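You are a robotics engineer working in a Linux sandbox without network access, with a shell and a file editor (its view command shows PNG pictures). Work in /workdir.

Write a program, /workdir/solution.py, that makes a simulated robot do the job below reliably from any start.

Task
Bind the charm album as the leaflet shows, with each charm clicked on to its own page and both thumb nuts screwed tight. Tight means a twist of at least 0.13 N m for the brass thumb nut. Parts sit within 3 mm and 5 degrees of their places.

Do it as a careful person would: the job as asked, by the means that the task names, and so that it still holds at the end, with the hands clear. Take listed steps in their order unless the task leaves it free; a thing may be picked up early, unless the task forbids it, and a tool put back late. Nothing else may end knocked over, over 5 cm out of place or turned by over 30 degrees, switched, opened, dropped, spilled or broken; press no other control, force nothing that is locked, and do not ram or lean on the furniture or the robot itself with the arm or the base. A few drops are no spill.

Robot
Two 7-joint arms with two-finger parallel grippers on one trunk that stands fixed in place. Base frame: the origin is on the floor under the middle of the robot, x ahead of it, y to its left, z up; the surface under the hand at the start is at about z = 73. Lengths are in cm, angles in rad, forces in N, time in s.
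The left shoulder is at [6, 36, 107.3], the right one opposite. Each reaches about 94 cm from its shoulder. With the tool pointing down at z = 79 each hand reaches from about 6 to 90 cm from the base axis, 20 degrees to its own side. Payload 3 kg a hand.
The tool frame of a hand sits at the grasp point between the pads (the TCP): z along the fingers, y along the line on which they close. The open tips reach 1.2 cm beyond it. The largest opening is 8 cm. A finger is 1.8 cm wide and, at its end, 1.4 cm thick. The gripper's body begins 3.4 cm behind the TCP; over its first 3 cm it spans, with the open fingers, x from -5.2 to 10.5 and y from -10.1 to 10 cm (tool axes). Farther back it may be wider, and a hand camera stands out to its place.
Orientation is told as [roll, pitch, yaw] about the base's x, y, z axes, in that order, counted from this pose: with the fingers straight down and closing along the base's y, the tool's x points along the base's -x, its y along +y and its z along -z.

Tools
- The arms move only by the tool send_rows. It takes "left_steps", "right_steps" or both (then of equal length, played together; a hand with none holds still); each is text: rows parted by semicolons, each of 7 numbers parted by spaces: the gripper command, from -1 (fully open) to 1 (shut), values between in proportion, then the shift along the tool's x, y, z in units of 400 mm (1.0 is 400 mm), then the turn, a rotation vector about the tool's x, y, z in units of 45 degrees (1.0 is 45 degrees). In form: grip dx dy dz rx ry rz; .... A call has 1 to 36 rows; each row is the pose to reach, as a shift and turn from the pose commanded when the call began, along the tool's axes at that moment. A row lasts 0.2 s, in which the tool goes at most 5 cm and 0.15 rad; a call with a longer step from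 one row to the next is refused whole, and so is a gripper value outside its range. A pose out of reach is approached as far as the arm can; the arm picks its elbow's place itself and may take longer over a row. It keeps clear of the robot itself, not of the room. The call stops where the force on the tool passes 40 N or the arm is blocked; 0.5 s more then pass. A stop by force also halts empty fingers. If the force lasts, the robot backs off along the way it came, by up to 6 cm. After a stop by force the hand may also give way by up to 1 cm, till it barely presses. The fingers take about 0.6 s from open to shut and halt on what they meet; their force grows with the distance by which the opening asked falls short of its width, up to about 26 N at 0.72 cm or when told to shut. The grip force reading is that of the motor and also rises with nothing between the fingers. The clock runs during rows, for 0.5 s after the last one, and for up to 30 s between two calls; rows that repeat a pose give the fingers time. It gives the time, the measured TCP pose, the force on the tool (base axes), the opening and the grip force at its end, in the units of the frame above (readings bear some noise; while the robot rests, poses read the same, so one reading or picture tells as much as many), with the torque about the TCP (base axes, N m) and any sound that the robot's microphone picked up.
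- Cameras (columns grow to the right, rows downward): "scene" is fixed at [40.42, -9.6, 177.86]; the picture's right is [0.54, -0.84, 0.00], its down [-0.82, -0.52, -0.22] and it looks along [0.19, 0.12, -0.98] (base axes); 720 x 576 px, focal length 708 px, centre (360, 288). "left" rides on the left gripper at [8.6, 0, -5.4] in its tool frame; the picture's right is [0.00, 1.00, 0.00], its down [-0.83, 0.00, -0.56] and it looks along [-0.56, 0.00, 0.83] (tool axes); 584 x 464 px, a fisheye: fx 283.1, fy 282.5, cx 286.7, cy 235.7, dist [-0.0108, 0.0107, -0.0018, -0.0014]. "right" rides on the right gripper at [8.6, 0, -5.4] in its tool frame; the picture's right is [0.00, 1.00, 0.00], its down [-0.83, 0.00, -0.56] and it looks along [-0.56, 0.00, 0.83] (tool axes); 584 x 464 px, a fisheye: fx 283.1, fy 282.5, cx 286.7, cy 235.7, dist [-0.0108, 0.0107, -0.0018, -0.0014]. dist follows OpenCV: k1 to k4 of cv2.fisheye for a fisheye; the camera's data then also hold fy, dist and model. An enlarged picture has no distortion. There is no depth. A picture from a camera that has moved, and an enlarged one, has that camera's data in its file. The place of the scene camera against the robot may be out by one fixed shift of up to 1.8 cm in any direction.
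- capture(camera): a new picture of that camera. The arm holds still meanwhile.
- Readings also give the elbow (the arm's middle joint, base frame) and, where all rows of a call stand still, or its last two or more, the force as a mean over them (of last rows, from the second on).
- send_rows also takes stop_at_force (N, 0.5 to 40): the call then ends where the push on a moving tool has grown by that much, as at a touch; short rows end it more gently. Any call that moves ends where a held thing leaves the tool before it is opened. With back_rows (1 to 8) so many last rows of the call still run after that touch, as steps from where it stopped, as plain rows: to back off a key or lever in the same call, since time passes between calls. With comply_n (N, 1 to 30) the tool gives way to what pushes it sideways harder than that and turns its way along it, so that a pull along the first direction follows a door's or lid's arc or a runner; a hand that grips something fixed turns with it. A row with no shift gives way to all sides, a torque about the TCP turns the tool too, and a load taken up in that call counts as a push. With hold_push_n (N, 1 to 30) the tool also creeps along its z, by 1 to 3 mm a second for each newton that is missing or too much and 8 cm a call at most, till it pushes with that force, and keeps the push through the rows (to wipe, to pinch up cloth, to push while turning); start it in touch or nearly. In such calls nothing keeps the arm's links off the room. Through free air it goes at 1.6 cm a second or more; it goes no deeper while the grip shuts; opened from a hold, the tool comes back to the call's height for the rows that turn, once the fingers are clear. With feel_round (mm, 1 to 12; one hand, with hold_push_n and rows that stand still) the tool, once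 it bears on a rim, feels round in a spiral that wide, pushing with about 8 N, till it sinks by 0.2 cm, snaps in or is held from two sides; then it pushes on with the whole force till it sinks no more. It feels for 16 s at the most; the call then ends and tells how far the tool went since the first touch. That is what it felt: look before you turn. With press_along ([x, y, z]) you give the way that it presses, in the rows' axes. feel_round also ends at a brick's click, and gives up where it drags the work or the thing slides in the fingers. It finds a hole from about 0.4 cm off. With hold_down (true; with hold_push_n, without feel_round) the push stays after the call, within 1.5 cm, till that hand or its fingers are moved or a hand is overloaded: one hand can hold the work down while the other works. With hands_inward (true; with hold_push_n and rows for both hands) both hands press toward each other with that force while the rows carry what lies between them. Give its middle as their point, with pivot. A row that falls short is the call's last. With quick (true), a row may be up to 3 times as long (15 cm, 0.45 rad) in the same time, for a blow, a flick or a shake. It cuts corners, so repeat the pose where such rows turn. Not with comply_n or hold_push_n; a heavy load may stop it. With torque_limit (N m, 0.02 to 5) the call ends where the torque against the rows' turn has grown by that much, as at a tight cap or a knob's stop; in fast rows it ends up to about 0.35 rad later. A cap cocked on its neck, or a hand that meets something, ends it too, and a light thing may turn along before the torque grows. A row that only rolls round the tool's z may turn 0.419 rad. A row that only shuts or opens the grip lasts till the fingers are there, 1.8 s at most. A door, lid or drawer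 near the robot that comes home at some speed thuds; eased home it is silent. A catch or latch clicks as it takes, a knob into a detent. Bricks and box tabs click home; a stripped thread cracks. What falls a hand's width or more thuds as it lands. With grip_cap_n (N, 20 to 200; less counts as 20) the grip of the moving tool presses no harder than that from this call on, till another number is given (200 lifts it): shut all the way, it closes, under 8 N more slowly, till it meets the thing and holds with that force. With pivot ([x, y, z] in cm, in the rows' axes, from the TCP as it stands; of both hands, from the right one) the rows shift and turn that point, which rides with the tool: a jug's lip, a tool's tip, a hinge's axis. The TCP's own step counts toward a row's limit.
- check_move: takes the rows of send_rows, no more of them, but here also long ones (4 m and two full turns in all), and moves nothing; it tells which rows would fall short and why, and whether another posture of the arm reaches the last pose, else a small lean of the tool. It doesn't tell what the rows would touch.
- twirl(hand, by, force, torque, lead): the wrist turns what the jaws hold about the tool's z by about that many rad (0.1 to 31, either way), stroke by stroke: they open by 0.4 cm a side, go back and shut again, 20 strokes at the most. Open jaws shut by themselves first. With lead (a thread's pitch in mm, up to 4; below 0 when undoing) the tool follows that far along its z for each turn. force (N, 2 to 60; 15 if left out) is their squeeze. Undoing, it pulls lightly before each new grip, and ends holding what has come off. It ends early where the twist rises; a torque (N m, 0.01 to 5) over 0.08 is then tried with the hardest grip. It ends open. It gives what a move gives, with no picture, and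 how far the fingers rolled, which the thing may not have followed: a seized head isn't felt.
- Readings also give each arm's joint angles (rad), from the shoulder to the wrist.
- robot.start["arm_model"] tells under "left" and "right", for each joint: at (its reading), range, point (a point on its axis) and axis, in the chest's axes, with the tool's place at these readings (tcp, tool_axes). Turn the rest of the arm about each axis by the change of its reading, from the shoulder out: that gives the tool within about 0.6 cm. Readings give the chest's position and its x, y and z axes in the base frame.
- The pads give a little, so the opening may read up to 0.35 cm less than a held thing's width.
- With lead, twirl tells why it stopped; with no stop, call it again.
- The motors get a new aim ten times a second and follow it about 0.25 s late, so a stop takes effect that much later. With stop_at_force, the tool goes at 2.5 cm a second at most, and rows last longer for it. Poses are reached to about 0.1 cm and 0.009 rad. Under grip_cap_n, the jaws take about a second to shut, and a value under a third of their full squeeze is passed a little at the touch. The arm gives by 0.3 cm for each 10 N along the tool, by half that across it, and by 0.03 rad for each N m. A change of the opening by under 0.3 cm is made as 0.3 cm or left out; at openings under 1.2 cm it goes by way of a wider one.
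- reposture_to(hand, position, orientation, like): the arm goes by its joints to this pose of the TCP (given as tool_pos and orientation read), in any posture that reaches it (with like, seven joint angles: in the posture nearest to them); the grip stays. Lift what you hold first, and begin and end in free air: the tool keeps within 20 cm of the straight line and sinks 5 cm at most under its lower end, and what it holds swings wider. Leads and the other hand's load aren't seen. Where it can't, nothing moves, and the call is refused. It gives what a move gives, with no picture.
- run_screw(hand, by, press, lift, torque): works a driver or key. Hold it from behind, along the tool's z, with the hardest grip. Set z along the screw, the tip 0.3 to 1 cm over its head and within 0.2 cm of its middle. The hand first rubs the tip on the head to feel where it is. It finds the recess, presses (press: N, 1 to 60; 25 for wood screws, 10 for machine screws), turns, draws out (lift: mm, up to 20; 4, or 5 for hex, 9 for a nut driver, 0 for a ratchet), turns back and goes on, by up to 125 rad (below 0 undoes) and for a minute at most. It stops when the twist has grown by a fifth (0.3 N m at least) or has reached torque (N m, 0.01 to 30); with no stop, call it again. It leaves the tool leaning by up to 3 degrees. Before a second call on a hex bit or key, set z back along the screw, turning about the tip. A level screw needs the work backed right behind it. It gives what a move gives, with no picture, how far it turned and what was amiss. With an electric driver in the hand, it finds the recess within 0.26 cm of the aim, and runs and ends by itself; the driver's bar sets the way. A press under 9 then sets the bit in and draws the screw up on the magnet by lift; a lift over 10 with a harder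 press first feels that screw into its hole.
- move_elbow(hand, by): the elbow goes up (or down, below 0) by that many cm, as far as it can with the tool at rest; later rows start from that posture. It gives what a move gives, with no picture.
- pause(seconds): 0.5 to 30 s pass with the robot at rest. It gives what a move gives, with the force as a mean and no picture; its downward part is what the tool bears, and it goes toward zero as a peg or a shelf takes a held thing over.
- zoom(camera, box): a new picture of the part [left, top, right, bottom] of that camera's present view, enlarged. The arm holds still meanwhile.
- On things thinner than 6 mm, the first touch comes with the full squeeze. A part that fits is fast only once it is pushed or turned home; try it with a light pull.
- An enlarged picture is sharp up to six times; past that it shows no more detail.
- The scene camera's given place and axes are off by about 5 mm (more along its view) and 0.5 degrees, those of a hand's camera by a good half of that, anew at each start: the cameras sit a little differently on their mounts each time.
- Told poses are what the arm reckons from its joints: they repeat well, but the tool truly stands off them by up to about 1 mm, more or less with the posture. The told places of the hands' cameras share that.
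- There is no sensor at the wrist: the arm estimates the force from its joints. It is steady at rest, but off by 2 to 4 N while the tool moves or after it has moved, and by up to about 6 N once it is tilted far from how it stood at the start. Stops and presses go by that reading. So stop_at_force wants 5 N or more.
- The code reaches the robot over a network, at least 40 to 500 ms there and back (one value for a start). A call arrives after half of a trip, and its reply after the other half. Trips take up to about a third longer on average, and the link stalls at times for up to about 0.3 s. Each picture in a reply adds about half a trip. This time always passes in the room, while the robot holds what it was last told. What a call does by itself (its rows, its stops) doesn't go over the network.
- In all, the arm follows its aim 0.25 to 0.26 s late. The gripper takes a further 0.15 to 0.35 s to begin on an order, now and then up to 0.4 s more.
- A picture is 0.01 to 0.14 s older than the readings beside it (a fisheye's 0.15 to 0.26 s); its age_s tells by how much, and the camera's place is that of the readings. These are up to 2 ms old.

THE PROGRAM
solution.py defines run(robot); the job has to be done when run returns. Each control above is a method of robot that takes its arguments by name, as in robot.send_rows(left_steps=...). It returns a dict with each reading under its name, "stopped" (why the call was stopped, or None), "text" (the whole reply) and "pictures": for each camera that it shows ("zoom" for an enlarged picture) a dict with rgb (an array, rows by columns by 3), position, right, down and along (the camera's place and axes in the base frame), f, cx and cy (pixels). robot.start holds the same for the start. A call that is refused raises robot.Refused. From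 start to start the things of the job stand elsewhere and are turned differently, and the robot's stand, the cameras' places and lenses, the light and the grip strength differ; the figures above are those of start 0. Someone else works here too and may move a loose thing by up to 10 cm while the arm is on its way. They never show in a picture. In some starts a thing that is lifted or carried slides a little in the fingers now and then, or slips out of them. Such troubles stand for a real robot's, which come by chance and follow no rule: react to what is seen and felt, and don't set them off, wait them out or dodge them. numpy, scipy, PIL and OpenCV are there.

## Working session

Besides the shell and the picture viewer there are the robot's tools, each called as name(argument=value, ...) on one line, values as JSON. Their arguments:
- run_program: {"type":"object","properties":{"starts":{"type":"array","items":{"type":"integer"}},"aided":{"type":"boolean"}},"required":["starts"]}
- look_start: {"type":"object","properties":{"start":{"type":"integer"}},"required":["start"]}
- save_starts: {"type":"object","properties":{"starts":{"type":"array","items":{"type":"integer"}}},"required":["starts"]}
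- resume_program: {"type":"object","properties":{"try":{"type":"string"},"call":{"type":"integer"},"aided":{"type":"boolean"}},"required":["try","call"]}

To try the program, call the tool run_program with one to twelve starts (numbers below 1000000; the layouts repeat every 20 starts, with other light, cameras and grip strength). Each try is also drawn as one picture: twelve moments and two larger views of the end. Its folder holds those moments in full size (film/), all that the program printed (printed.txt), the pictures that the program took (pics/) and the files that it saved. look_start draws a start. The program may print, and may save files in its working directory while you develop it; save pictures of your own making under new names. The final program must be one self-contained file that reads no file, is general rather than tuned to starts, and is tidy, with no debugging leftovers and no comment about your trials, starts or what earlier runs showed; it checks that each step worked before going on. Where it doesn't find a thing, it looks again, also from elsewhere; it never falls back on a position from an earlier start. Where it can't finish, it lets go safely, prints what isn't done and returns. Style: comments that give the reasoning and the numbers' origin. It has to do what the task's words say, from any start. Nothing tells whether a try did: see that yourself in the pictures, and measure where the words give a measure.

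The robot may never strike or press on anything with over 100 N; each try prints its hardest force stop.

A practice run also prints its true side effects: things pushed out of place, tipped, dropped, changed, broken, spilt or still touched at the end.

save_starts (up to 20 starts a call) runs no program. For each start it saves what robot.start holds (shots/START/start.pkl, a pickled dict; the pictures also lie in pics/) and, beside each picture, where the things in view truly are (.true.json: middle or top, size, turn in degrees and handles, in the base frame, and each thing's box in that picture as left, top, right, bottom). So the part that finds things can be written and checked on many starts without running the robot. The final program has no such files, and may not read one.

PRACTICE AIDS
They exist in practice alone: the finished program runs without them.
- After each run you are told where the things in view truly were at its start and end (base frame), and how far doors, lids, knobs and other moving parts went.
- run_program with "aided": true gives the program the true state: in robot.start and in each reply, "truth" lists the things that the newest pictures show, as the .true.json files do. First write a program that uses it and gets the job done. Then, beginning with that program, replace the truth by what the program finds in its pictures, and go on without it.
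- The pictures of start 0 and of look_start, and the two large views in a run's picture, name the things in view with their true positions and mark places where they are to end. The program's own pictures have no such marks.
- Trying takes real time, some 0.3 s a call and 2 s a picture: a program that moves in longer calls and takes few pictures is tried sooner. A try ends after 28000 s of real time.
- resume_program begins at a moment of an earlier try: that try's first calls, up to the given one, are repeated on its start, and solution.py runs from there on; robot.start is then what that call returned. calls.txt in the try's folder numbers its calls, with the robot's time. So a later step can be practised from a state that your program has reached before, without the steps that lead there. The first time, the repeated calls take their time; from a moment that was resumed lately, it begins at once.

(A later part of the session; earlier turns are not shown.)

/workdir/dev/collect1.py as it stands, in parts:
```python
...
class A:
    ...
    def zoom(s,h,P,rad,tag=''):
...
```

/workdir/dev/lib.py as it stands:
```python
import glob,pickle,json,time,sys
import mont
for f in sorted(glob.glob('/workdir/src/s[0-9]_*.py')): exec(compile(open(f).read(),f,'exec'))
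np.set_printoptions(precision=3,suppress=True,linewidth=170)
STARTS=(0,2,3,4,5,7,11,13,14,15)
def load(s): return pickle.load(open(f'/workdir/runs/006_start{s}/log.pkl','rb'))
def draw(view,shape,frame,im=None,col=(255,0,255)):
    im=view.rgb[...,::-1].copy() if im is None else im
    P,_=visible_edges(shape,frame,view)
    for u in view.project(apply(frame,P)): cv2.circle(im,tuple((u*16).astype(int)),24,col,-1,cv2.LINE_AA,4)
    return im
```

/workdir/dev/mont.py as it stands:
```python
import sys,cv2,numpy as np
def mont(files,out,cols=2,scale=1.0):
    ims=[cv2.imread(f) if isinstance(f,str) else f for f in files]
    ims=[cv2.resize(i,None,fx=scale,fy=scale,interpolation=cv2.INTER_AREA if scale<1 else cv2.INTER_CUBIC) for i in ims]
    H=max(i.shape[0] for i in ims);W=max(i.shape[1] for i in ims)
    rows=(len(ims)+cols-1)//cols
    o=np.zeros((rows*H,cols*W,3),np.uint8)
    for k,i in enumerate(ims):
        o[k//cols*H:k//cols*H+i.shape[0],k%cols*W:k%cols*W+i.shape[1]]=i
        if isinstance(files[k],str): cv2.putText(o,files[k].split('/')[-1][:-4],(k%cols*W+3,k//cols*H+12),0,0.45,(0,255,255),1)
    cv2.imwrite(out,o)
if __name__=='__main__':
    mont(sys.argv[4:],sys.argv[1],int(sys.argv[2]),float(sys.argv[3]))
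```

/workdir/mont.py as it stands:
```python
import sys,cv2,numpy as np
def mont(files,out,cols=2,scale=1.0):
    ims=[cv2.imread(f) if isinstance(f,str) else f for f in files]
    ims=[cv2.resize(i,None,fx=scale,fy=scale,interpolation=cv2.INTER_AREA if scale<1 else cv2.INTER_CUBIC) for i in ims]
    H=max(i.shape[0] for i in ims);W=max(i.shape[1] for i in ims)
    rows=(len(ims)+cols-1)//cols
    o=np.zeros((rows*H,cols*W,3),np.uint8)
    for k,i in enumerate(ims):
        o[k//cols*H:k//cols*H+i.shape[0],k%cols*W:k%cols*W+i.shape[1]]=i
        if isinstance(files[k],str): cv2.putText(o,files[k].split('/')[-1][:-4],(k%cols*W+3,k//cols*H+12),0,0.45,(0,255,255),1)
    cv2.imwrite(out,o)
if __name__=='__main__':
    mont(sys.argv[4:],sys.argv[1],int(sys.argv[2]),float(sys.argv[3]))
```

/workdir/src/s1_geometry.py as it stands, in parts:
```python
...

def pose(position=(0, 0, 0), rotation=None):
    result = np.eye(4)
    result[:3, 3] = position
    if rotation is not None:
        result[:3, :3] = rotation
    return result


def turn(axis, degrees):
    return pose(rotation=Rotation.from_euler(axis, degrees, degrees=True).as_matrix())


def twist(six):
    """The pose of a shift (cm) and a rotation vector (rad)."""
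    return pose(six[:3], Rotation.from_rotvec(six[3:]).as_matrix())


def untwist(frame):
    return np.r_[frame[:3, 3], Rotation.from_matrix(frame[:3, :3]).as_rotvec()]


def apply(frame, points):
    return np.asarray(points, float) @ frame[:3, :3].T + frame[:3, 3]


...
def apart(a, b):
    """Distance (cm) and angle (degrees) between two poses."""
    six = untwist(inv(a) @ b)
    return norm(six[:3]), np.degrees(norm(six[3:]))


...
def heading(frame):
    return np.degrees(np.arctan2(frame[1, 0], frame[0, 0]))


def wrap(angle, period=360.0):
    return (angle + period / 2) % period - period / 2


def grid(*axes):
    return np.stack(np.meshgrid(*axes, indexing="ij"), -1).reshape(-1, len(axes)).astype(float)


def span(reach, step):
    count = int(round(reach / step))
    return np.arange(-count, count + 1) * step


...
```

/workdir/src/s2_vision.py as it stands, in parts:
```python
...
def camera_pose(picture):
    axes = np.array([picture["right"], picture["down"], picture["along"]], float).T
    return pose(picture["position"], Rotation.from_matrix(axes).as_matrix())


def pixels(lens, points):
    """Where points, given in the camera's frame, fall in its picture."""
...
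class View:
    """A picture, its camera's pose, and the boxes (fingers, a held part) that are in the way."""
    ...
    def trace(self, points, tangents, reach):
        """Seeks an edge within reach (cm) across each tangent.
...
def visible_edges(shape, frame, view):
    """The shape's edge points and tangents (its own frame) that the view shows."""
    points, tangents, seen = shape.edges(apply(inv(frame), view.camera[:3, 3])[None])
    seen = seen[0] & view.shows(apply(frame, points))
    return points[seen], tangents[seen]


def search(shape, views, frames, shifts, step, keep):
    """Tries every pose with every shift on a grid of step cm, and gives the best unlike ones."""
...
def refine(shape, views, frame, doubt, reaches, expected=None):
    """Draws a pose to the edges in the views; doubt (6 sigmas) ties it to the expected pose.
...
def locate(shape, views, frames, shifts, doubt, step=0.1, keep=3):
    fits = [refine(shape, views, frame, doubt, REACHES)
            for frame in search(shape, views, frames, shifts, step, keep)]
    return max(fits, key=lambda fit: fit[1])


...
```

```bash
cd /workdir && cat runs/007_start10/printed.txt | cut -c1-900 && cat dev/c2.py && cat dev/collect1.py && ls runs/007_start10
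```

```text
{'stopped': None, 'text': 'right hand would fall short: row 2, 3 (row 2: the arm is stretched; short by 9.5 cm and 0.0 rad; another posture of the arm reaches the last pose)', 'right hand would fall short': 'row 2, 3 (row 2: the arm is stretched; short by 9.5 cm and 0.0 rad; another posture of the arm reaches the last pose)', 'pictures': {}}
end 7.5 [58.91, -17.96, 83.29] [0.0, 0.002, 0.0] F [-1.4, -0.9, -0.3] M [0.18, -0.13, -0.14] gap 8.01 0.0 None {}
  +1 10.1 [58.89, -17.97, 83.26] [0.0, 0.0, 0.0] F [-1.3, -0.4, -1.2] M [0.21, -0.08, -0.2] gap 8.01 0.1 None {}
end 12.3 [51.08, -13.06, 83.3] [-0.002, -0.002, -0.002] F [-0.8, 0.0, -0.8] M [-0.1, -0.05, 0.01] gap 8.01 0.1 None {}
  +1 14.9 [51.08, -13.05, 83.34] [0.0, 0.0, 0.0] F [-2.3, 0.8, -0.9] M [-0.17, -0.26, -0.03] gap 8.01 0.2 None {}
end 17.2 [50.98, -22.94, 83.29] [0.004, -0.002, 0.002] F [-1.1, 0.7, -0.8] M [-0.22, -0.13, -0.12] gap 8.01 0.1 None {}
  +1 20.0 [50.99, -22.94, 83.29] [0.0, 0.0, 0.0] F [-1.2, 0.5, -0.8] M [-0.16, -0.12, -0.13] gap 8.01 0.0 None {}
end 22.3 [59.03, -17.99, 83.36] [-0.002, 0.003, 0.0] F [-2.7, -0.4, -0.9] M [-0.04, -0.22, -0.18] gap 8.01 0.1 None {}
  +1 25.1 [59.01, -18.0, 83.34] [0.0, 0.0, 0.0] F [-2.5, -0.2, -0.3] M [-0.04, -0.23, -0.15] gap 8.01 0.1 None {}
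end 27.3 [59.0, -18.03, 89.23] [0.0, 0.0, 0.0] F [-1.5, 0.4, -2.3] M [-0.09, -0.18, -0.03] gap 8.01 0.0 None {}
  +1 30.0 [58.98, -18.04, 89.26] [0.0, 0.0, 0.0] F [-1.8, -1.4, -0.6] M [0.12, -0.26, -0.08] gap 8.01 0.0 None {}
end 32.4 [50.93, -18.02, 81.29] [0.0, -0.002, 0.0] F [-1.9, -0.8, -2.1] M [0.1, -0.12, 0.02] gap 8.01 0.0 None {}
  +1 35.1 [50.96, -18.02, 81.31] [0.0, 0.0, 0.0] F [-1.7, -0.7, -2.1] M [0.09, -0.15, 0.01] gap 8.01 0.0 None {}
end 37.3 [59.1, -17.94, 83.28] [0.0, 0.004, 0.0] F [-2.4, 1.6, -1.2] M [-0.19, -0.41, -0.14] gap 8.01 0.0 None {}
  +1 40.0 [59.06, -17.96, 83.26] [0.0, 0.0, 0.0] F [-1.3, 1.2, -0.3] M [-0.13, -0.26, -0.1] gap 8.01 0.1 None {}
touch 68.7 [55.97, -8.1, 75.75] [0.0, 0.002, 0.0] F [-0.6, -0.2, -1.0] M [0.06, -0.12, -0.18] gap 0.0 27.4 None {}
t0 70.8 [56.02, -8.0, 75.66] [0.0, 0.002, 0.0] F [-1.9, 0.6, -1.2] M [-0.05, -0.15, -0.21] gap 0.0 27.2 None {}
t1 73.0 [56.01, -8.01, 75.56] [0.0, 0.002, 0.0] F [-2.3, 0.6, -1.9] M [-0.11, -0.23, -0.06] gap 0.0 26.9 None {}
t2 75.2 [56.01, -8.02, 75.45] [0.0, 0.002, 0.0] F [-1.7, 0.2, -1.1] M [0.0, -0.18, -0.09] gap 0.0 27.0 None {}
t3 77.4 [56.01, -8.02, 75.45] [0.0, 0.002, 0.0] F [-1.7, 0.1, -1.1] M [0.01, -0.2, -0.08] gap 0.0 26.7 None {}
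t4 79.6 [56.02, -8.0, 75.36] [0.0, 0.002, 0.0] F [-1.6, 0.1, -1.2] M [-0.08, -0.2, -0.1] gap 0.0 27.0 None {}
t5 81.8 [56.02, -8.0, 75.32] [0.0, 0.0, 0.0] F [-1.4, -0.9, 1.3] M [0.1, -0.19, -0.11] gap 0.0 27.8 None {}
t6 84.1 [56.02, -8.0, 75.32] [0.0, 0.0, 0.0] F [-1.9, -1.2, 2.4] M [0.07, -0.17, -0.09] gap 0.0 26.9 None {}
t7 86.2 [56.02, -8.0, 75.32] [0.0, 0.0, 0.0] F [-2.6, -1.8, 4.6] M [0.09, -0.13, -0.12] gap 0.0 26.5 None {}
t8 88.4 [56.02, -8.0, 75.32] [0.0, 0.0, 0.0] F [-3.6, -2.3, 6.9] M [0.08, -0.17, -0.11] gap 0.0 27.2 None {}
up 91.0 [55.97, -8.01, 87.79] [0.0, 0.002, 0.0] F [-1.6, 0.4, 0.5] M [-0.07, -0.16, -0.37] gap 0.0 27.1 None {}
beside 98.3 [68.02, 5.32, 81.29] [0.007, 0.002, -0.002] F [-1.4, 1.1, -0.5] M [-0.23, -0.13, -0.08] gap 0.0 27.1 None {}
p0 100.3 [68.07, 5.39, 81.3] [0.005, 0.002, -0.002] F [-1.0, 0.6, -0.4] M [-0.11, -0.04, -0.14] gap 0.0 27.1 None {}
p1 102.3 [68.03, 5.55, 81.28] [0.005, 0.002, -0.002] F [-0.9, -0.2, -1.1] M [-0.03, -0.01, -0.12] gap 0.0 27.0 None {}
p2 104.3 [68.07, 5.62, 81.31] [0.005, 0.002, -0.002] F [-0.2, -0.3, -2.5] M [-0.04, -0.12, -0.08] gap 0.0 26.9 None {}
p3 106.2 [68.05, 5.73, 81.32] [0.005, 0.002, -0.002] F [-1.1, 0.5, -2.2] M [-0.26, -0.29, -0.23] gap 0.0 26.9 None {}
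p4 108.2 [68.05, 5.73, 81.32] [0.005, 0.002, -0.002] F [-1.0, 0.6, -2.2] M [-0.27, -0.29, -0.23] gap 0.0 26.8 None {}
p5 110.2 [68.05, 5.9, 81.33] [0.005, 0.002, -0.002] F [-1.0, -0.4, -1.1] M [-0.03, -0.31, -0.16] gap 0.0 26.9 None {}
p6 112.1 [68.06, 5.99, 81.34] [0.005, 0.002, 0.0] F [-1.8, -0.8, -0.2] M [0.08, -0.23, -0.12] gap 0.0 27.5 None {}
from lib import *
from scipy.sparse import lil_matrix
class Pads:
    period=360;radius=5
    def __init__(s,q,gap):
        ends=[((q[0],q[1],-.4),(q[0]+q[8],q[1]+q[9],.85)),((.75,q[2],q[3]),(-.7,q[2]+q[10],q[3]+q[11])),((q[4],.2,q[5]),(q[4],.6,q[5])),((q[6],.25,q[7]),(q[6],.75,q[7]))]
        P=[];D=[]
        for sg in (-1,1):
            for (a,b),n in zip(ends,(20,20,8,8)):
                a,b=[(np.array(v)+[0,gap/2,0])*[1,sg,1] for v in (a,b)]
                P.append(np.linspace(a,b,n)); D.append(np.tile((b-a)/norm(b-a),(n,1)))
        s.P,s.D=np.vstack(P),np.vstack(D)
    def edges(s,eyes): return s.P,s.D,np.ones((len(eyes),len(s.P)),bool)
q0=np.array([.87,.87,.75,-.55,-.87,-.55,.87,1.05,0,0,0,0])
cams=[]
prev=pickle.load(open('c1.pkl','rb'))
k=0
for s in STARTS:
    L=load(s); T=L[0]['start']['truth']
    for h in ('left','right'):
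        C=[l for l in L if l['tag']=='cal' and l['h']==h]; Pd=[l for l in L if l['tag']=='pad' and l['h']==h]
        told=inv(pose(C[0]['p'],C[0]['R']))@camera_pose(C[0]['pic'])
        t=[t for t in T if t['name'].startswith('yellow' if h=='left' else 'black')][0]
        m=prev[k][0]; k+=1
        V=[View(l['pic'],m) for l in Pd]
        F,sh=locate(Pads(q0,Pd[0]['gap']),V,[pose()],grid(*[span(.4,.05)]*3),np.array([1,1,1,.001,.001,.001]),.05,1)
        m=inv(F)@m
        cams.append(dict(m=m,tools=[camera_pose(l['pic'])@inv(told) for l in C],C=C,Pd=Pd,F0=pose([*t['centre'][:2],75.15])@turn('z',-90),d=F[:3,3],s=(s,h)))
n=len(cams); x=np.zeros(12+12*n); x[:12]=q0
for i,c in enumerate(cams):
    V=[View(l['pic'],t@c['m']) for l,t in zip(c['C'],c['tools'])]
    F,sh=locate(PAGE,V,[c['F0']],grid(*[span(.4,.1)]*3),LOOSE); x[18+12*i:24+12*i]=untwist(inv(c['F0'])@F)
for reach in (.1,.07,.045,.03):
    M=[]
    for i,c in enumerate(cams):
        y=x[12+12*i:24+12*i]; m=c['m']@twist(y[:6]); F=c['F0']@twist(y[6:]); A=[];B=[]
        for l,t in zip(c['C'],c['tools']):
            v=View(l['pic'],t@m); P,D=visible_edges(PAGE,F,v); pl,ok=v.trace(apply(F,P),D@F[:3,:3].T,max(reach,.045)); A.append((t,P[ok],pl[ok]))
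        pads=Pads(x[:12],c['Pd'][0]['gap'])
        for l in c['Pd']:
            v=View(l['pic'],m); I=np.flatnonzero(v.shows(pads.P)); pl,ok=v.trace(pads.P[I],pads.D[I],reach); B.append((I[ok],pl[ok]))
        M.append((A,B))
    def one(q,y,i):
        c=cams[i];A,B=M[i]; m=c['m']@twist(y[:6]); F=c['F0']@twist(y[6:]); P=Pads(q,c['Pd'][0]['gap']).P
        return [np.concatenate([(apply(inv(t@m)@F,p)*pl).sum(1) for t,p,pl in A]),np.concatenate([(apply(inv(m),P[I])*pl).sum(1)/norm(apply(inv(m),P[I]),axis=1)*11 for I,pl in B]),y[6:9]*.05]
    res=lambda x:np.concatenate([np.concatenate(one(x[:12],x[12+12*i:24+12*i],i)) for i in range(n)]+[(x[:12]-q0)*np.array([1,.01,.01,.01,1,.01,1,.01,1,.01,.01,1])])
    sizes=[len(np.concatenate(one(x[:12],x[12+12*i:24+12*i],i))) for i in range(n)]
    S=lil_matrix((sum(sizes)+12,len(x))); S[:,:12]=1; r=0
    for i,z in enumerate(sizes): S[r:r+z,12+12*i:24+12*i]=1; r+=z
    from scipy.optimize._numdiff import approx_derivative,group_columns
    G=group_columns(S)
    for it in range(5):
        r=res(x); J=approx_derivative(res,x,method='2-point',abs_step=1e-6,sparsity=(S,G)).tocsr(); w=1/(1+(r/(reach/4))**2)
        JW=J.multiply(w[:,None]).tocsr(); x=x-np.linalg.solve((JW.T@J).toarray(),JW.T@r)
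    print(reach,x[:12])
E=[]
for i,c in enumerate(cams):
    y=x[12+12*i:24+12*i]; r=one(x[:12],y,i); F=c['F0']@twist(y[6:]); E.append(F[:3,3]-c['F0'][:3,3])
    print(c['s'],'page err',E[-1],np.degrees(y[9:]),'res',np.median(abs(r[0])).round(4),np.median(abs(r[1])).round(4),(c['m']@twist(y[:6]))[:3,3])
print(np.mean(E,0),np.std(E,0))
import numpy as np, cv2, pickle
from scipy.spatial.transform import Rotation as Rot
R0=np.diag([-1.,1,-1])
def Rof(o): return Rot.from_euler('xyz',o).as_matrix()@R0
def Ryl(yaw,lean=0):
    return Rot.from_euler('z',np.radians(yaw)).as_matrix()@R0@Rot.from_euler('y',np.radians(lean)).as_matrix()
class A:
    def __init__(s,robot):
        s.r=robot; s.last=robot.start; s.g={'left':-1,'right':-1}; s.log=[]
        s.mp=np.array([8.6,0,-5.4]); s.mR=np.array([[0,1,0],[-.8275,0,-.5615],[-.5615,0,.8275]]).T
    def pose(s,h): return np.array(s.last[h+'_tool_pos']),Rof(s.last[h+'_orientation'])
    def go(s,h,p,R=None,g=None,v=3.5,hold=1,**k):
        if g is not None: s.g[h]=g
        p0,Ra=s.pose(h); Rb=Ra if R is None else R
        d=Ra.T@(np.array(p)-p0); rv=Rot.from_matrix(Ra.T@Rb).as_rotvec()
        n=int(max(1,np.ceil(np.linalg.norm(d)/v),np.ceil(np.linalg.norm(rv)/0.14)))
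        rows=[[s.g[h],*(d*(i+1)/n/40),*(rv*(i+1)/n/(np.pi/4))] for i in range(n)]
        rows+= [rows[-1]]*hold
        s.last=s.r.send_rows(**{h+'_steps':';'.join(' '.join('%.5f'%v for v in r) for r in rows)},**k)
        return s.last
    def grip(s,h,gap,n=1,**k):
        s.g[h]=1-gap/4
        s.last=s.r.send_rows(**{h+'_steps':';'.join(['%.4f 0 0 0 0 0 0'%s.g[h]]*n)},**k)
        return s.last
    def zoom(s,h,P,rad,tag=''):
        p,R=s.pose(h); q=s.mR.T@(R.T@(np.array(P)-p)-s.mp)
        th=np.arctan2(np.hypot(q[0],q[1]),q[2]); u=283*th*q[:2]/max(np.hypot(q[0],q[1]),1e-9)+[286.7,235.7]
        w=283*rad/np.linalg.norm(q)
        box=[int(max(0,u[0]-w)),int(max(0,u[1]-w)),int(min(584,u[0]+w)),int(min(464,u[1]+w))]
        r=s.r.zoom(camera=h,box=box)
        z=r['pictures']['zoom']
        s.log.append(dict(tag=tag,pic=z,h=h,p=s.pose(h)[0],R=s.pose(h)[1],gap=s.last[h+'_finger_gap'],truth=r.get('truth'),box=box))
        return z
    def save(s): pickle.dump(s.log,open('log.pkl','wb'))
    def say(s,h,t=''):
        r=s.last; print(t,r['time'],r[h+'_tool_pos'],r[h+'_orientation'],'F',r[h+'_wrist_force'],'M',r[h+'_moment'],'gap',r[h+'_finger_gap'],r[h+'_gripper_force'],r['stopped'],{k:v for k,v in r.items() if 'sound' in k or 'heard' in k})
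def run(robot):
    a=A(robot)
    T=robot.start['truth']
    blk=[t for t in T if t['name'].startswith('black')][0]
    bx,by=blk['centre'][0],blk['centre'][1]+20
    a.log.append(dict(tag='start',start=robot.start))
    def cap(h,tag,box=None):
        r=robot.capture(camera=h) if box is None else robot.zoom(camera=h,box=box)
        a.log.append(dict(tag=tag,pic=r['pictures'][h if box is None else 'zoom'],h=h,p=a.pose(h)[0],R=a.pose(h)[1],gap=a.last[h+'_finger_gap'],truth=r.get('truth'),box=box))
    S={'left':1,'right':-1}
    for h in ('left','right'):
        a.go(h,(54,-8+S[h]*24,110),Ryl(0),hold=2); cap(h,'wide')
    for h in ('left','right'):
        s=S[h]; o='left' if h=='right' else 'right'
        a.go(o,(42,-s*50,105),Ryl(0))
        for y in (11,33):
            a.go(h,(bx-4.5,by+s*y,107),Ryl(0),hold=2); cap(h,'tile',[147,0,427,280])
        P=np.array([bx,by+s*20,75.3])
        for k,(dx,dy,dz) in enumerate(((4,0,11),(-4,5,11),(-4,-5,11))):
            a.go(h,P+[dx,dy,dz],Ryl(0),hold=2); a.zoom(h,P,7.2,'cal')
            if k==0:
                p,R=a.pose(h)
                for sg in (-1,1): a.zoom(h,p+R@[0,sg*4.6,0.2],1.8,'pad')
        n=0
        for t in T:
            P=np.array(t['centre'])
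            if (P[1]-by)*s>0 and 'page' not in t['name'] and 'cover' not in t['name'] and (t['tilt'] or P[2]<74.4 or (n<1 and P[0]<72 and 'strip' not in t['name'])):
                n+=not t['tilt']
                for dx,dy in ((4,-4),(-2,4)):
                    a.go(h,P+[min(dx,74-P[0]),dy,14],Ryl(0),hold=2); a.zoom(h,P,4.2 if 'strip' in t['name'] else 2.8,'part'); a.log[-1]['thing']=t
    a.save()
calls.txt
film
film.png
log.pkl
pics
printed.txt
solution.py
```

View /workdir/start0/pics/000_scene.png

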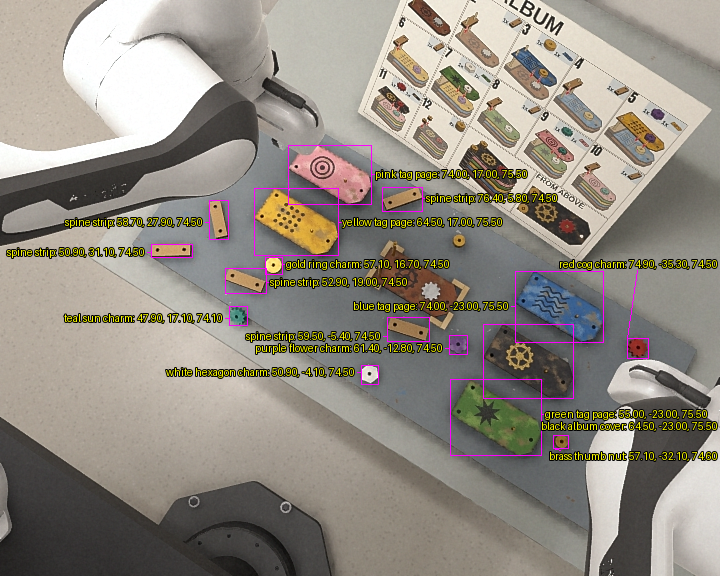

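```bash
cd /workdir/dev && cat > c3.py <<'EOF'
from lib import *
exec(open('c2.py').read().split("q0=np")[0].split("from scipy.sparse import lil_matrix")[1])
L=pickle.load(open('../runs/007_start10/log.pkl','rb'))
A=[l for l in L if l['tag'] in 'abc' and len(l['tag'])==1]
for l in A:
    print(l['tag'],l['pic'].get('age_s'),l['p'],untwist(inv(pose(l['p'],l['R']))@camera_pose(l['pic'])), np.array(l['pic']['position']))
print({k:v for k,v in A[0]['pic'].items() if k!='rgb'})
F0=pose([55,-18,75.15])@turn('z',-90)
for l in A:
    v=View(l['pic'],camera_pose(l['pic']))
    F,sh=locate(PAGE,[v],[F0@turn('z',a) for a in (-2,0,2)],grid(span(1.5,.1),span(1.5,.1),[0]),LOOSE)
    F,sh=refine(PAGE,[v],F,LOOSE*3,(.1,.07,.045,.045,.03))
    print(l['tag'],untwist(F@inv(pose([0,0,0],F0[:3,:3])))*[1,1,1,57.3,57.3,57.3],round(sh,2))
EOF
python3 c3.py
```

```text
a 0.182 [ 58.91 -17.96  83.29] [ 8.72  -0.03  -5.223 -0.472 -0.471  1.519] [ 50.2  -17.99  88.53]
b 0.171 [ 58.89 -17.97  83.26] [ 8.7   -0.02  -5.28  -0.47  -0.469  1.519] [ 50.19 -17.99  88.54]
a 0.161 [ 51.08 -13.06  83.3 ] [ 8.679 -0.048 -5.357 -0.471 -0.467  1.519] [ 42.39 -13.08  88.64]
b 0.187 [ 51.08 -13.05  83.34] [ 8.7   -0.03  -5.29  -0.47  -0.47   1.519] [ 42.38 -13.08  88.63]
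a 0.167 [ 50.98 -22.94  83.29] [ 8.689  0.039 -5.297 -0.465 -0.472  1.52 ] [ 42.28 -22.94  88.57]
b 0.159 [ 50.99 -22.94  83.29] [ 8.7    0.    -5.29  -0.47  -0.47   1.519] [ 42.29 -22.94  88.58]
a 0.166 [ 59.03 -17.99  83.36] [ 8.756 -0.041 -5.254 -0.474 -0.47   1.519] [ 50.29 -18.02  88.64]
b 0.181 [ 59.01 -18.    83.34] [ 8.72  -0.03  -5.3   -0.47  -0.47   1.519] [ 50.29 -18.03  88.64]
a 0.178 [ 59.   -18.03  89.23] [ 8.73  -0.01  -5.32  -0.47  -0.469  1.519] [ 50.27 -18.04  94.55]
b 0.178 [ 58.98 -18.04  89.26] [ 8.71   0.    -5.28  -0.47  -0.469  1.519] [ 50.27 -18.04  94.54]
a 0.187 [ 50.93 -18.02  81.29] [ 8.669 -0.02  -5.327 -0.469 -0.468  1.52 ] [ 42.25 -18.04  86.6 ]
b 0.167 [ 50.96 -18.02  81.31] [ 8.71  -0.02  -5.29  -0.47  -0.469  1.52 ] [ 42.25 -18.04  86.6 ]
a 0.19 [ 59.1  -17.94  83.28] [ 8.811 -0.06  -5.245 -0.473 -0.472  1.519] [ 50.31 -18.    88.56]
b 0.189 [ 59.06 -17.96  83.26] [ 8.76  -0.04  -5.3   -0.47  -0.47   1.519] [ 50.3  -18.    88.56]
c 0.16 [ 54.96 -17.91  85.28] [ 8.667  0.092 -5.287 -0.465 -0.471  1.519] [ 54.88 -26.55  90.61]
c 0.182 [ 54.94 -18.04  85.29] [ 8.63  -0.029 -5.31  -0.47  -0.466  1.521] [54.85 -9.41 90.6 ]
c 0.158 [ 54.95 -18.    85.29] [ 8.701  0.    -5.293 -0.471 -0.47   1.519] [ 46.26 -18.    90.6 ]
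{'position': array([ 50.2 , -17.99,  88.53]), 'right': array([-0.,  1.,  0.]), 'down': array([ 0.826, -0.   ,  0.564]), 'along': array([ 0.564,  0.   , -0.826]), 'f': 420.6, 'cx': 294.9, 'cy': 460.2, 'age_s': 0.182}
a [ 54.547 -17.867  75.087  -1.803  -3.107  -0.812] 0.88
b [ 54.604 -17.956  75.076   0.186  -0.632   0.34 ] 0.97
a [ 54.649 -17.914  75.167   0.166  -0.685   0.342] 0.87
b [ 54.65  -17.921  75.166   0.176  -0.707   0.355] 0.87
a [ 54.743 -17.893  75.153   0.291   1.429   0.528] 0.66
b [ 54.796 -17.899  75.098   0.988   1.124   1.29 ] 0.64
a [ 54.596 -17.969  75.093   0.212  -0.545   0.373] 0.97
b [ 54.599 -17.968  75.089   0.178  -0.445   0.372] 0.98
a [ 54.681 -17.935  75.065   0.324  -0.355   0.403] 0.99
b [ 54.69  -17.926  75.081   0.347  -0.377   0.423] 0.98
a [ 54.597 -17.917  75.165   0.177  -0.67    0.348] 0.91
b [ 54.58  -17.923  75.101   0.76    0.601   0.848] 0.67
a [ 54.601 -17.97   75.087   0.206  -0.679   0.357] 0.98
b [ 54.6   -17.97   75.091   0.188  -0.636   0.357] 0.98
c [ 54.88  -18.311  75.103   0.468  -0.047   0.343] 1.0
c [ 55.027 -17.675  75.108  -0.45   -0.297   0.351] 0.99
c [ 54.63  -17.927  75.122   0.092  -0.804   0.311] 0.91
```

```bash
cd /workdir/dev && python3 - <<'EOF'
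import pickle,numpy as np
np.set_printoptions(precision=3,suppress=True,linewidth=170)
S=pickle.load(open('../shots/0/start.pkl','rb'))
for k,v in S.items():
    if k=='pictures':
        for c,p in v.items(): print(c,{a:b for a,b in p.items() if a!='rgb'})
    elif k=='arm_model':
        for h in v:
            print(h)
            for a,b in v[h].items(): print('  ',a,b)
    elif k!='text': print(k,v)
EOF
cat ../shots/0/pics/000_scene.true.json | head -c 900; ls ../shots/0 ../shots/0/pics
```

```text
stopped None
time 0.0
left_tool_pos [65.68, 22.19, 102.07]
left_orientation [0.0, 0.0, 0.002]
left_wrist_force [0.0, 0.0, 0.0]
left_moment [0.0, 0.0, 0.0]
left_finger_gap 8.0
left_gripper_force 0.0
left_joint angles [0.15, 0.239, 0.084, 1.888, -0.024, 1.014, 0.244]
left_elbow [21.2, 33.01, 136.0]
right_tool_pos [59.24, -35.67, 105.49]
right_orientation [0.0, 0.0, 0.0]
right_wrist_force [0.0, 0.0, 0.0]
right_moment [0.0, 0.0, 0.0]
right_finger_gap 8.0
right_gripper_force 0.0
right_joint angles [0.016, -0.028, -0.009, 2.145, 0.0, 1.025, 0.007]
right_elbow [13.4, -35.99, 139.1]
chest position [-0.0, 0.01, 107.31]
chest axes [[1.0, 0.0004, 0.0], [-0.0004, 1.0, 0.0], [0.0, 0.0, 1.0]]
scene {'position': array([ 40.42,  -9.6 , 177.86]), 'right': array([ 0.536, -0.844,  0.   ]), 'down': array([-0.823, -0.523, -0.22 ]), 'along': array([ 0.186,  0.118, -0.976]), 'f': 707.9, 'cx': 360.0, 'cy': 288.0, 'age_s': 0.089}
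right {'position': array([ 50.58, -35.63, 110.84]), 'right': array([-0.002,  1.   , -0.001]), 'down': array([0.828, 0.003, 0.561]), 'along': array([ 0.561,  0.001, -0.828]), 'f': 283.1, 'cx': 286.7, 'cy': 235.7, 'fy': 282.5, 'dist': array([-0.011,  0.011, -0.002, -0.001]), 'model': 'fisheye', 'age_s': 0.243}
left {'position': array([ 57.03,  22.18, 107.49]), 'right': array([-0.003,  1.   , -0.   ]), 'down': array([0.827, 0.003, 0.562]), 'along': array([ 0.562,  0.001, -0.827]), 'f': 283.1, 'cx': 286.7, 'cy': 235.7, 'fy': 282.5, 'dist': array([-0.011,  0.011, -0.002, -0.001]), 'model': 'fisheye', 'age_s': 0.236}
left
   at [0.14975, 0.23998, 0.0836, 1.88792, -0.02391, 1.01404, 0.2447]
   range [[-2.86234, 2.86234], [-1.72788, 1.72788], [-2.86234, 2.86234], [0.10472, 3.03687], [-2.86234, 2.86234], [-0.57596, 3.12414], [-3.64774, 2.07694]]
   point [[6.0, 36.0, 0.0], [6.0, 36.0, 0.0], [13.43, 34.88, 30.69], [21.22, 33.01, 28.74], [57.14, 24.29, 15.47], [57.14, 24.29, 15.47], [65.69, 22.17, 4.78]]
   axis [[0.0, 0.0, -1.0], [0.1492, 0.9888, 0.0], [-0.235, 0.0355, -0.9714], [0.2289, 0.9733, -0.0198], [-0.8242, 0.2046, 0.528], [0.2412, 0.9705, 0.0004], [-0.0006, -0.0003, 1.0]]
   slides [False, False, False, False, False, False, False]
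   tcp [65.69, 22.17, -5.22]
   tool_axes [[-1.0, -0.0011, -0.0006], [-0.0011, 1.0, 0.0003], [0.0006, 0.0003, -1.0]]
right
   at [0.01571, -0.02827, -0.00942, 2.14553, -0.00052, 1.02521, 0.00628]
   range [[-2.86234, 2.86234], [-1.72788, 1.72788], [-2.86234, 2.86234], [0.10472, 3.03687], [-2.86234, 2.86234], [-0.57596, 3.12414], [-3.64774, 2.07694]]
   point [[6.0, -36.0, 0.0], [6.0, -36.0, 0.0], [5.11, -36.01, 31.59], [13.35, -35.96, 31.82], [50.45, -35.72, 18.91], [50.45, -35.72, 18.91], [59.24, -35.67, 8.21]]
   axis [[0.0, 0.0, 1.0], [-0.0157, 0.9999, 0.0], [-0.0283, -0.0004, 0.9996], [-0.0063, 1.0, 0.0003], [0.8543, 0.0056, -0.5197], [-0.0066, 1.0, -0.0002], [-0.0008, -0.0002, -1.0]]
   slides [False, False, False, False, False, False, False]
   tcp [59.23, -35.67, -1.79]
   tool_axes [[-1.0, -0.0004, 0.0008], [-0.0004, 1.0, -0.0002], [-0.0008, -0.0002, -1.0]]
{"time_s": 0.0, "things": [{"name": "spine strip", "centre": [52.9, 19.0, 74.5], "size": [1.8, 5.8, 0.8], "yaw": -168.0, "tilt": 0, "foot_top_z": [74.1, 74.9], "box": [225, 268, 266, 293]}, {"name": "blue tag page", "centre": [74.0, -23.0, 75.5], "size": [12.4, 5.8, 1.0], "yaw": -90.0, "tilt": 0, "foot_top_z": [75.0, 75.9], "box": [515, 271, 603, 342]}, {"name": "spine strip", "centre": [50.9, 31.1, 74.5], "size": [1.8, 5.8, 0.8], "yaw": 33.0, "tilt": 0, "foot_top_z": [74.1, 74.9], "box": [151, 244, 192, 257]}, {"name": "yellow tag page", "centre": [64.5, 17.0, 75.5], "size": [12.4, 5.8, 1.0], "yaw": -90.0, "tilt": 0, "foot_top_z": [75.0, 75.9], "box": [254, 188, 338, 255]}, {"name": "spine strip", "centre": [76.4, 5.8, 74.5], "size": [1.8, 5.8, 0.8], "yaw": 52.0, "tilt": 0, "foot_top_z": [74.1, 74.9], "box": [382, 187, 422, 211]}, {"name": "green tag page", "centre": [55.0, -23.0, 75.5]../shots/0:
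pics
start.pkl

../shots/0/pics:
000_left.json
000_left.png
000_left.true.json
000_right.json
000_right.png
000_right.true.json
000_scene.json
000_scene.png
000_scene.true.json
```

```bash
cd /workdir && cat > src/s3_hands.py <<'EOF'


# --------------------------------------------------------------------------- hands

DOWN = pose(rotation=np.diag([-1.0, 1.0, -1.0]))
TIP = 1.2
OPEN, SHUT = 8.0, 0.0


def tool_pose(position, yaw=0.0, swing=(0, 0, 0)):
    """The tool pointing down, turned by yaw (degrees), then leant by a level rotation vector."""
    return twist(np.r_[position, swing]) @ turn("z", yaw) @ DOWN


def swing_of(tool):
    axis = np.cross(-UP, tool[:3, 2])
    return axis / max(norm(axis), 1e-9) * np.arctan2(norm(axis), -tool[2, 2])


def finger_boxes(gap):
    """Middles and half sizes, in the tool's frame, of each finger's end and its thicker root."""
    return [((0, side * (gap / 2 + thick / 2), (top + end) / 2), (wide / 2, thick / 2, (end - top) / 2))
            for side in (1, -1)
            for wide, thick, top, end in ((1.8, 1.4, -0.6, TIP), (2.1, 2.6, -3.4, -0.6))]


class Pads:
    """The edges of the two open pads that the hand's own camera sees, in the tool's frame."""

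    # Ends of each edge, with y counted from the pad's face, as fitted in enlarged pictures.
    LINES = (((0.87, 0.98, -0.3), (0.87, 0.98, 0.95), 20), ((0.75, 0.83, -0.49), (-0.7, 0.83, -0.49), 20),
             ((-0.87, 0.2, -0.46), (-0.87, 0.6, -0.46), 8), ((0.87, 0.25, 1.085), (0.87, 0.75, 1.085), 8))
    radius, period = 5.0, 360

    def __init__(self, gap):
        lines = [np.linspace(np.add(a, (0, gap / 2, 0)), np.add(b, (0, gap / 2, 0)), count) * (1, side, 1)
                 for side in (1, -1) for a, b, count in self.LINES]
        self.points = np.vstack(lines)
        self.tangents = np.vstack([np.gradient(line, axis=0) / norm(line[1] - line[0]) for line in lines])

    def edges(self, eyes):
        return self.points, self.tangents, np.ones((len(eyes), len(self.points)), bool)


class Hand:
    """One arm with its gripper and camera."""

    def __init__(self, robot, side):
        self.robot, self.side, self.sign = robot, side, 1 if side == "left" else -1
        self.shoulder = (np.array(robot.start["chest position"])
                         + robot.start["arm_model"][side]["point"][0] @ np.array(robot.start["chest axes"]))
        self.lens = robot.start["pictures"][side]
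        self.opening, self.load = OPEN, None
        self.note(robot.start)
        self.told_mount = self.mount = inv(self.tool) @ camera_pose(self.lens)

    def note(self, reply):
        angles = reply[self.side + "_orientation"]
        self.tool = pose(reply[self.side + "_tool_pos"], Rotation.from_euler("xyz", angles).as_matrix()) @ DOWN
        self.gap = reply[self.side + "_finger_gap"]
        self.force = np.array(reply[self.side + "_wrist_force"])
        self.reply = reply
        return reply

    def wrist(self, tool):
        """The tool's yaw, and how far that is from the middle of the last joint's range.

        That joint runs from -209 to 119 degrees, so its middle is 45 degrees off the arm's own heading.
        """
        out = tool[:2, 3] - self.shoulder[:2]
        middle = np.degrees(np.arctan2(out[1], out[0])) - 45 * self.sign
        off = wrap(heading(twist(np.r_[0, 0, 0, -swing_of(tool)]) @ tool @ DOWN) - middle)
        return middle + off, off

    def stretch(self, tool):
        """Shoulder to wrist, which is 21 cm behind the TCP and 8.8 cm off the tool's axis (arm_model)."""
        out = tool[:3, 3] - 21 * tool[:3, 2] - self.shoulder
        along = out @ tool[:3, 2]
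        return np.hypot(along, norm(out - along * tool[:3, 2]) - 8.8)

    def reaches(self, tool):
        """Within the arm's 72 cm from shoulder to wrist, and the last joint's range, with some to spare."""
        return self.stretch(tool) < 70.0 and abs(self.wrist(tool)[1]) < 150

    def way(self, stops, step, spin):
        """Poses through the stops, at most step cm and spin rad apart, that keep the wrist in its range."""
        poses = []
        for a, b in zip([self.tool] + stops, stops):
            ends = np.array([np.r_[t[:3, 3], self.wrist(t)[0], swing_of(t)] for t in (a, b)])
            change = ends[1] - ends[0]
            count = max(norm(change[:3]) / step, (np.radians(abs(change[3])) + norm(change[4:])) / spin)
            between = np.linspace(*ends, int(count) + 2)[1:]
            poses += [tool_pose(row[:3], row[3], row[4:]) for row in between]
        return poses

    def rows(self, poses):
        units = np.repeat([40.0, np.pi / 4], 3)
        rows = [np.r_[1 - self.opening / 4, untwist(inv(self.tool) @ p) / units] for p in poses]
        return {self.side + "_steps": "; ".join(" ".join(f"{v:.5f}" for v in row) for row in rows)}

    def move(self, *stops, step=4.0, rest=2, **options):
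        """Goes through the stops and rests there for some rows. Gives why it stopped early, or None."""
        poses = self.way(list(stops), step, 0.14) + [stops[-1]] * rest
        while poses:
            # A row's turn is counted from the call's start, so a call has to end short of a half turn.
            count = next((i for i, p in enumerate(poses[:36]) if apart(self.tool, p)[1] > 160), 36)
            if self.note(self.robot.send_rows(**self.rows(poses[:count]), **options))["stopped"]:
                return self.reply["stopped"]
            poses = poses[count:]
        return None

    def settle(self, tool):
        """Friction leaves the arm up to 0.1 cm off its aim; what is left is sent again."""
        for _ in range(5):
            distance, angle = apart(self.tool, tool)
            if distance < 0.04 and angle < 0.25:
                break
            self.move(tool, step=1.0, rest=3)

    def grip(self, opening):
        self.opening = opening
        self.note(self.robot.send_rows(**self.rows([self.tool] * 2)))

    def screens(self, tool):
        """Boxes that hide things from the camera: the fingers, the gripper's body and what they hold."""
        boxes = finger_boxes(self.gap) + [((0, 0, -7.0), (2.6, 10.3, 3.6))]
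        return [(tool @ pose(middle), np.add(half, 0.08)) for middle, half in boxes]

    def picture(self, box=None):
        if box is None:
            picture = self.robot.capture(camera=self.side)["pictures"][self.side]
        else:
            picture = self.robot.zoom(camera=self.side, box=box)["pictures"]["zoom"]
        # The camera's told place is newer and less rounded than the last reading of the tool.
        self.tool = camera_pose(picture) @ inv(self.told_mount)
        return View(picture, self.tool @ self.mount, self.screens(self.tool))

    def look(self, points, margin):
        """An enlarged picture that takes in the points with a margin (cm) round them."""
        corners = (np.reshape(points, (-1, 1, 3)) + margin * np.vstack([np.eye(3), -np.eye(3)])).reshape(-1, 3)
        places = pixels(self.lens, apply(inv(self.tool @ self.mount), corners))
        size = self.lens["rgb"].shape[1::-1]
        low = np.clip(places.min(0), 0, np.subtract(size, 40))
        high = np.clip(places.max(0), low + 40, size)
        return self.picture([int(v) for v in (*low, *high)])
EOF
cat > dev/c4.py <<'EOF'
from lib import *
# pad search straight from the told mount
for s in STARTS:
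    L=load(s); T=L[0]['start']['truth']
    for h in ('left','right'):
        C=[l for l in L if l['tag']=='cal' and l['h']==h]; Pd=[l for l in L if l['tag']=='pad' and l['h']==h]
        st=L[0]['start']
        told=inv(pose(st[h+'_tool_pos'],Rotation.from_euler('xyz',st[h+'_orientation']).as_matrix())@DOWN)@camera_pose(st['pictures'][h])
        t0=time.time()
        V=[View(l['pic'],told) for l in Pd]
        pads=Pads(Pd[0]['gap'])
        fr=[pose((0,0,0))]
        out=[refine(pads,V,f,np.array([1,1,1,.01,.01,.01]),(.1,.07,.045,.03)) for f in search(pads,V,[pose(p) for p in grid(*[span(.8,.4)]*3)],grid(*[span(.25,.05)]*3),.05,4)]
        out.sort(key=lambda o:-o[1])
        print(s,h,[(untwist(o[0])[:3].round(2).tolist(),round(o[1],2)) for o in out[:3]],round(time.time()-t0,2))
EOF
cd dev && python3 c4.py
```

```text
0 left [([0.21, -0.2, -0.07], 0.98), ([0.21, -0.2, -0.07], 0.98), ([0.21, -0.2, -0.07], 0.98)] 0.09
0 right [([0.21, 0.06, 0.02], 0.96), ([0.21, 0.06, 0.02], 0.96), ([0.57, -0.17, -0.24], 0.62)] 0.09
2 left [([-0.06, -0.03, -0.51], 0.97), ([-0.06, -0.03, -0.51], 0.97), ([-0.06, -0.03, -0.51], 0.97)] 0.07
2 right [([0.02, 0.14, 0.06], 0.98), ([-0.7, -0.31, 0.53], 0.52), ([-0.91, 0.62, 0.53], 0.47)] 0.07
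3 left [([-0.34, -0.01, 0.11], 0.98), ([-0.34, -0.01, 0.11], 0.98), ([-0.34, -0.01, 0.11], 0.98)] 0.07
3 right [([0.03, -0.32, -0.04], 0.99), ([0.03, -0.32, -0.04], 0.99), ([0.03, -0.32, -0.04], 0.99)] 0.07
4 left [([-0.28, 0.12, -0.01], 1.0), ([-0.28, 0.12, -0.01], 0.99), ([-0.28, 0.12, -0.01], 0.99)] 0.07
4 right [([0.23, -0.01, 0.25], 0.96), ([0.23, -0.01, 0.25], 0.96), ([0.2, 0.2, 0.27], 0.25)] 0.07
5 left [([-0.14, 0.06, -0.07], 1.0), ([-0.14, 0.06, -0.07], 1.0), ([-0.14, 0.06, -0.07], 0.99)] 0.07
5 right [([-0.23, 0.19, 0.01], 0.96), ([-0.23, 0.19, 0.01], 0.96), ([0.14, 0.41, -0.25], 0.63)] 0.07
7 left [([0.11, 0.28, -0.25], 1.0), ([0.11, 0.28, -0.25], 1.0), ([0.11, 0.28, -0.25], 1.0)] 0.07
7 right [([-0.75, 0.25, 0.34], 0.98), ([-0.75, 0.25, 0.34], 0.98), ([-0.75, 0.25, 0.34], 0.98)] 0.06
11 left [([-0.2, 0.29, 0.35], 0.99), ([-0.2, 0.29, 0.35], 0.99), ([-0.2, 0.29, 0.35], 0.99)] 0.06
11 right [([0.33, -0.27, -0.43], 0.96), ([0.33, -0.27, -0.43], 0.96), ([0.33, -0.27, -0.43], 0.96)] 0.07
13 left [([0.12, 0.13, -0.41], 0.98), ([0.12, 0.13, -0.41], 0.98), ([0.47, -0.11, -0.61], 0.55)] 0.07
13 right [([-0.04, 0.12, -0.05], 0.99), ([-0.04, 0.12, -0.05], 0.99), ([-0.02, 0.1, -0.06], 0.88)] 0.07
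14 left [([-0.03, 0.01, -0.12], 0.98), ([-0.03, 0.01, -0.12], 0.98), ([0.02, 0.04, -0.15], 0.53)] 0.07
14 right [([0.03, -0.26, 0.01], 1.0), ([0.03, -0.26, 0.01], 1.0), ([0.03, -0.26, 0.01], 1.0)] 0.07
15 left [([-0.57, 0.01, 0.72], 0.99), ([-0.57, 0.01, 0.72], 0.99), ([-0.62, 0.15, 0.75], 0.3)] 0.07
15 right [([-0.2, -0.04, -0.11], 0.99), ([-0.22, -0.03, -0.1], 0.81), ([0.08, -0.22, -0.26], 0.47)] 0.07
```

```bash
cd /workdir && cat >> src/s3_hands.py <<'EOF'


def fit_mount(mount, pads, pad_shots, page, page_shots):
    """Where a camera truly sits on its hand. A shot is a view with the tool's pose.

    The pads, which ride with the tool, fix the camera's place; a page that lies level and is seen from
    several places fixes how it is turned. Gives the mount, the page's pose and the share of edges that fit.
    """
    for reach in REACHES:
        traced = []
        for shape, (view, tool) in [(pads, s) for s in pad_shots] + [(PAGE, s) for s in page_shots]:
            view.camera = tool @ mount
            frame = page if shape is PAGE else tool
            points, tangents = visible_edges(shape, frame, view)
            planes, found = view.trace(apply(frame, points), tangents @ frame[:3, :3].T,
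                                       reach if shape is PAGE else min(reach, 0.07))
            traced.append((shape, tool, points[found], planes[found]))

        def changed(x):
            return mount @ twist(x[:6]), page @ twist([*x[6:9], 0, 0, x[9]])

        def misses(x):
            camera, lying = changed(x)
            return np.concatenate([
                (apply(inv(camera) @ (inv(tool) @ lying if shape is PAGE else np.eye(4)), points) * planes).sum(1)
                for shape, tool, points, planes in traced] + [0.01 * x])

        fit = least_squares(misses, np.zeros(10), loss="cauchy", f_scale=reach / 4)
        mount, page = changed(fit.x)
    return mount, page, float(np.mean(np.abs(fit.fun) < 0.03))
EOF
cat > dev/c5.py <<'EOF'
from lib import *
E={'left':[],'right':[]}
M={}
for s in STARTS:
    L=load(s); T=L[0]['start']['truth']
    for h in ('left','right'):
        C=[l for l in L if l['tag']=='cal' and l['h']==h]; Pd=[l for l in L if l['tag']=='pad' and l['h']==h]
        st=L[0]['start']
        told=inv(pose(st[h+'_tool_pos'],Rotation.from_euler('xyz',st[h+'_orientation']).as_matrix())@DOWN)@camera_pose(st['pictures'][h])
        t0=time.time()
        V=[View(l['pic'],told) for l in Pd]
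        pads=Pads(Pd[0]['gap'])
        F,sh=locate(pads,V,[pose(p) for p in grid(*[span(1.2,.4)]*3)],grid(*[span(.25,.05)]*3),np.array([1,1,1,.01,.01,.01]),.05,4)
        m=inv(F)@told
        t=[t for t in T if t['name'].startswith('yellow' if h=='left' else 'black')][0]
        F0=pose([*t['centre'][:2],75.15])@turn('z',-90)
        tools=[camera_pose(l['pic'])@inv(told) for l in C]
        W=[View(l['pic'],t@m) for l,t in zip(C,tools)]
        P,sh2=locate(PAGE,W,[F0@turn('z',a) for a in (-1,0,1)],grid(*[span(.6,.1)]*3),LEVEL*[1,1,5,1,1,1])
        P=pose(P[:3,3])@turn('z',heading(P))
        m,P,sh3=fit_mount(m,pads,[(v,np.eye(4)) for v in V],P,list(zip(W,tools)))
        e=np.r_[P[:3,3]-F0[:3,3],heading(P)+90]; E[h].append(e)
        M[s,h]=(told,m)
        print(s,h,round(sh,2),round(sh2,2),round(sh3,2),e,untwist(inv(told)@m)*[1,1,1,57.3,57.3,57.3],round(time.time()-t0,2))
for h in E: print(h,np.mean(E[h],0),np.std(E[h],0))
pickle.dump(M,open('mounts.pkl','wb'))
EOF
cd dev && python3 c5.py
```

```text
0 left 1.0 0.83 0.98 [-0.024  0.044 -0.111 -0.033] [0.219 0.168 0.164 0.154 0.023 0.363] 0.34
0 right 0.98 0.82 0.92 [-0.081  0.039  0.011 -0.116] [-0.058  0.161  0.117 -0.163  0.024  0.115] 0.33
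2 left 1.0 0.76 0.94 [-0.082  0.036 -0.143  0.259] [ 0.047 -0.308  0.374  0.17  -0.22  -0.31 ] 0.27
2 right 0.98 0.74 0.91 [-0.018 -0.065  0.054  0.099] [-0.107  0.066 -0.043  0.136 -0.162  0.024] 0.29
3 left 0.98 0.7 0.97 [-0.054 -0.049 -0.09   0.3  ] [-0.003 -0.239 -0.272 -0.111  0.031 -0.175] 0.29
3 right 0.99 0.79 0.94 [-0.083 -0.003  0.036  0.114] [ 0.299 -0.032  0.059 -0.193  0.016 -0.242] 0.29
4 left 1.0 0.95 0.98 [-0.061  0.005 -0.067  0.123] [-0.139 -0.226 -0.157  0.088  0.096  0.057] 0.27
4 right 0.96 0.85 0.93 [-0.033  0.037  0.025 -0.064] [ 0.011  0.351 -0.081  0.11   0.017  0.075] 0.28
5 left 1.0 0.81 0.97 [-0.039  0.062 -0.073  0.002] [-0.014 -0.126 -0.034  0.152 -0.112  0.326] 0.28
5 right 0.98 0.84 0.94 [-0.016  0.054  0.007  0.018] [-0.161 -0.158 -0.148  0.125 -0.109  0.064] 0.28
7 left 0.99 0.98 1.0 [-0.062  0.042 -0.075  0.26 ] [-0.232 -0.06   0.27  -0.044 -0.328 -0.216] 0.29
7 right 0.98 0.75 0.91 [-0.102  0.082  0.036  0.189] [-0.187 -0.434 -0.701 -0.005 -0.299  0.056] 0.29
11 left 1.0 0.96 1.0 [-0.038  0.036 -0.101  0.184] [-0.291  0.023 -0.403 -0.048 -0.173 -0.35 ] 0.28
11 right 0.97 0.85 0.93 [-0.027 -0.033  0.09  -0.021] [0.239 0.08  0.515 0.3   0.336 0.298] 0.3
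13 left 1.0 0.94 0.98 [-0.061  0.07  -0.149  0.134] [-0.218 -0.129  0.407  0.017  0.45  -0.055] 0.3
13 right 0.99 0.74 0.92 [-0.015  0.023  0.073 -0.101] [-0.176 -0.069  0.03  -0.062  0.273 -0.091] 0.28
14 left 1.0 0.93 0.97 [-0.061  0.074 -0.103  0.004] [-0.019 -0.09   0.083  0.001  0.115  0.156] 0.28
14 right 1.0 0.71 0.79 [-0.031 -0.01   0.066  0.114] [ 0.232  0.046  0.007  0.079  0.078 -0.138] 0.31
15 left 1.0 0.81 0.96 [-0.044 -0.001 -0.081  0.075] [ 0.074 -0.181 -0.874 -0.608 -0.457 -0.074] 0.28
15 right 0.99 0.74 0.92 [-0.013  0.045  0.06   0.226] [-0.043 -0.248 -0.016 -0.095  0.325 -0.286] 0.3
left [-0.053  0.032 -0.099  0.131] [0.016 0.036 0.027 0.113]
right [-0.042  0.017  0.046  0.046] [0.032 0.042 0.026 0.114]
```

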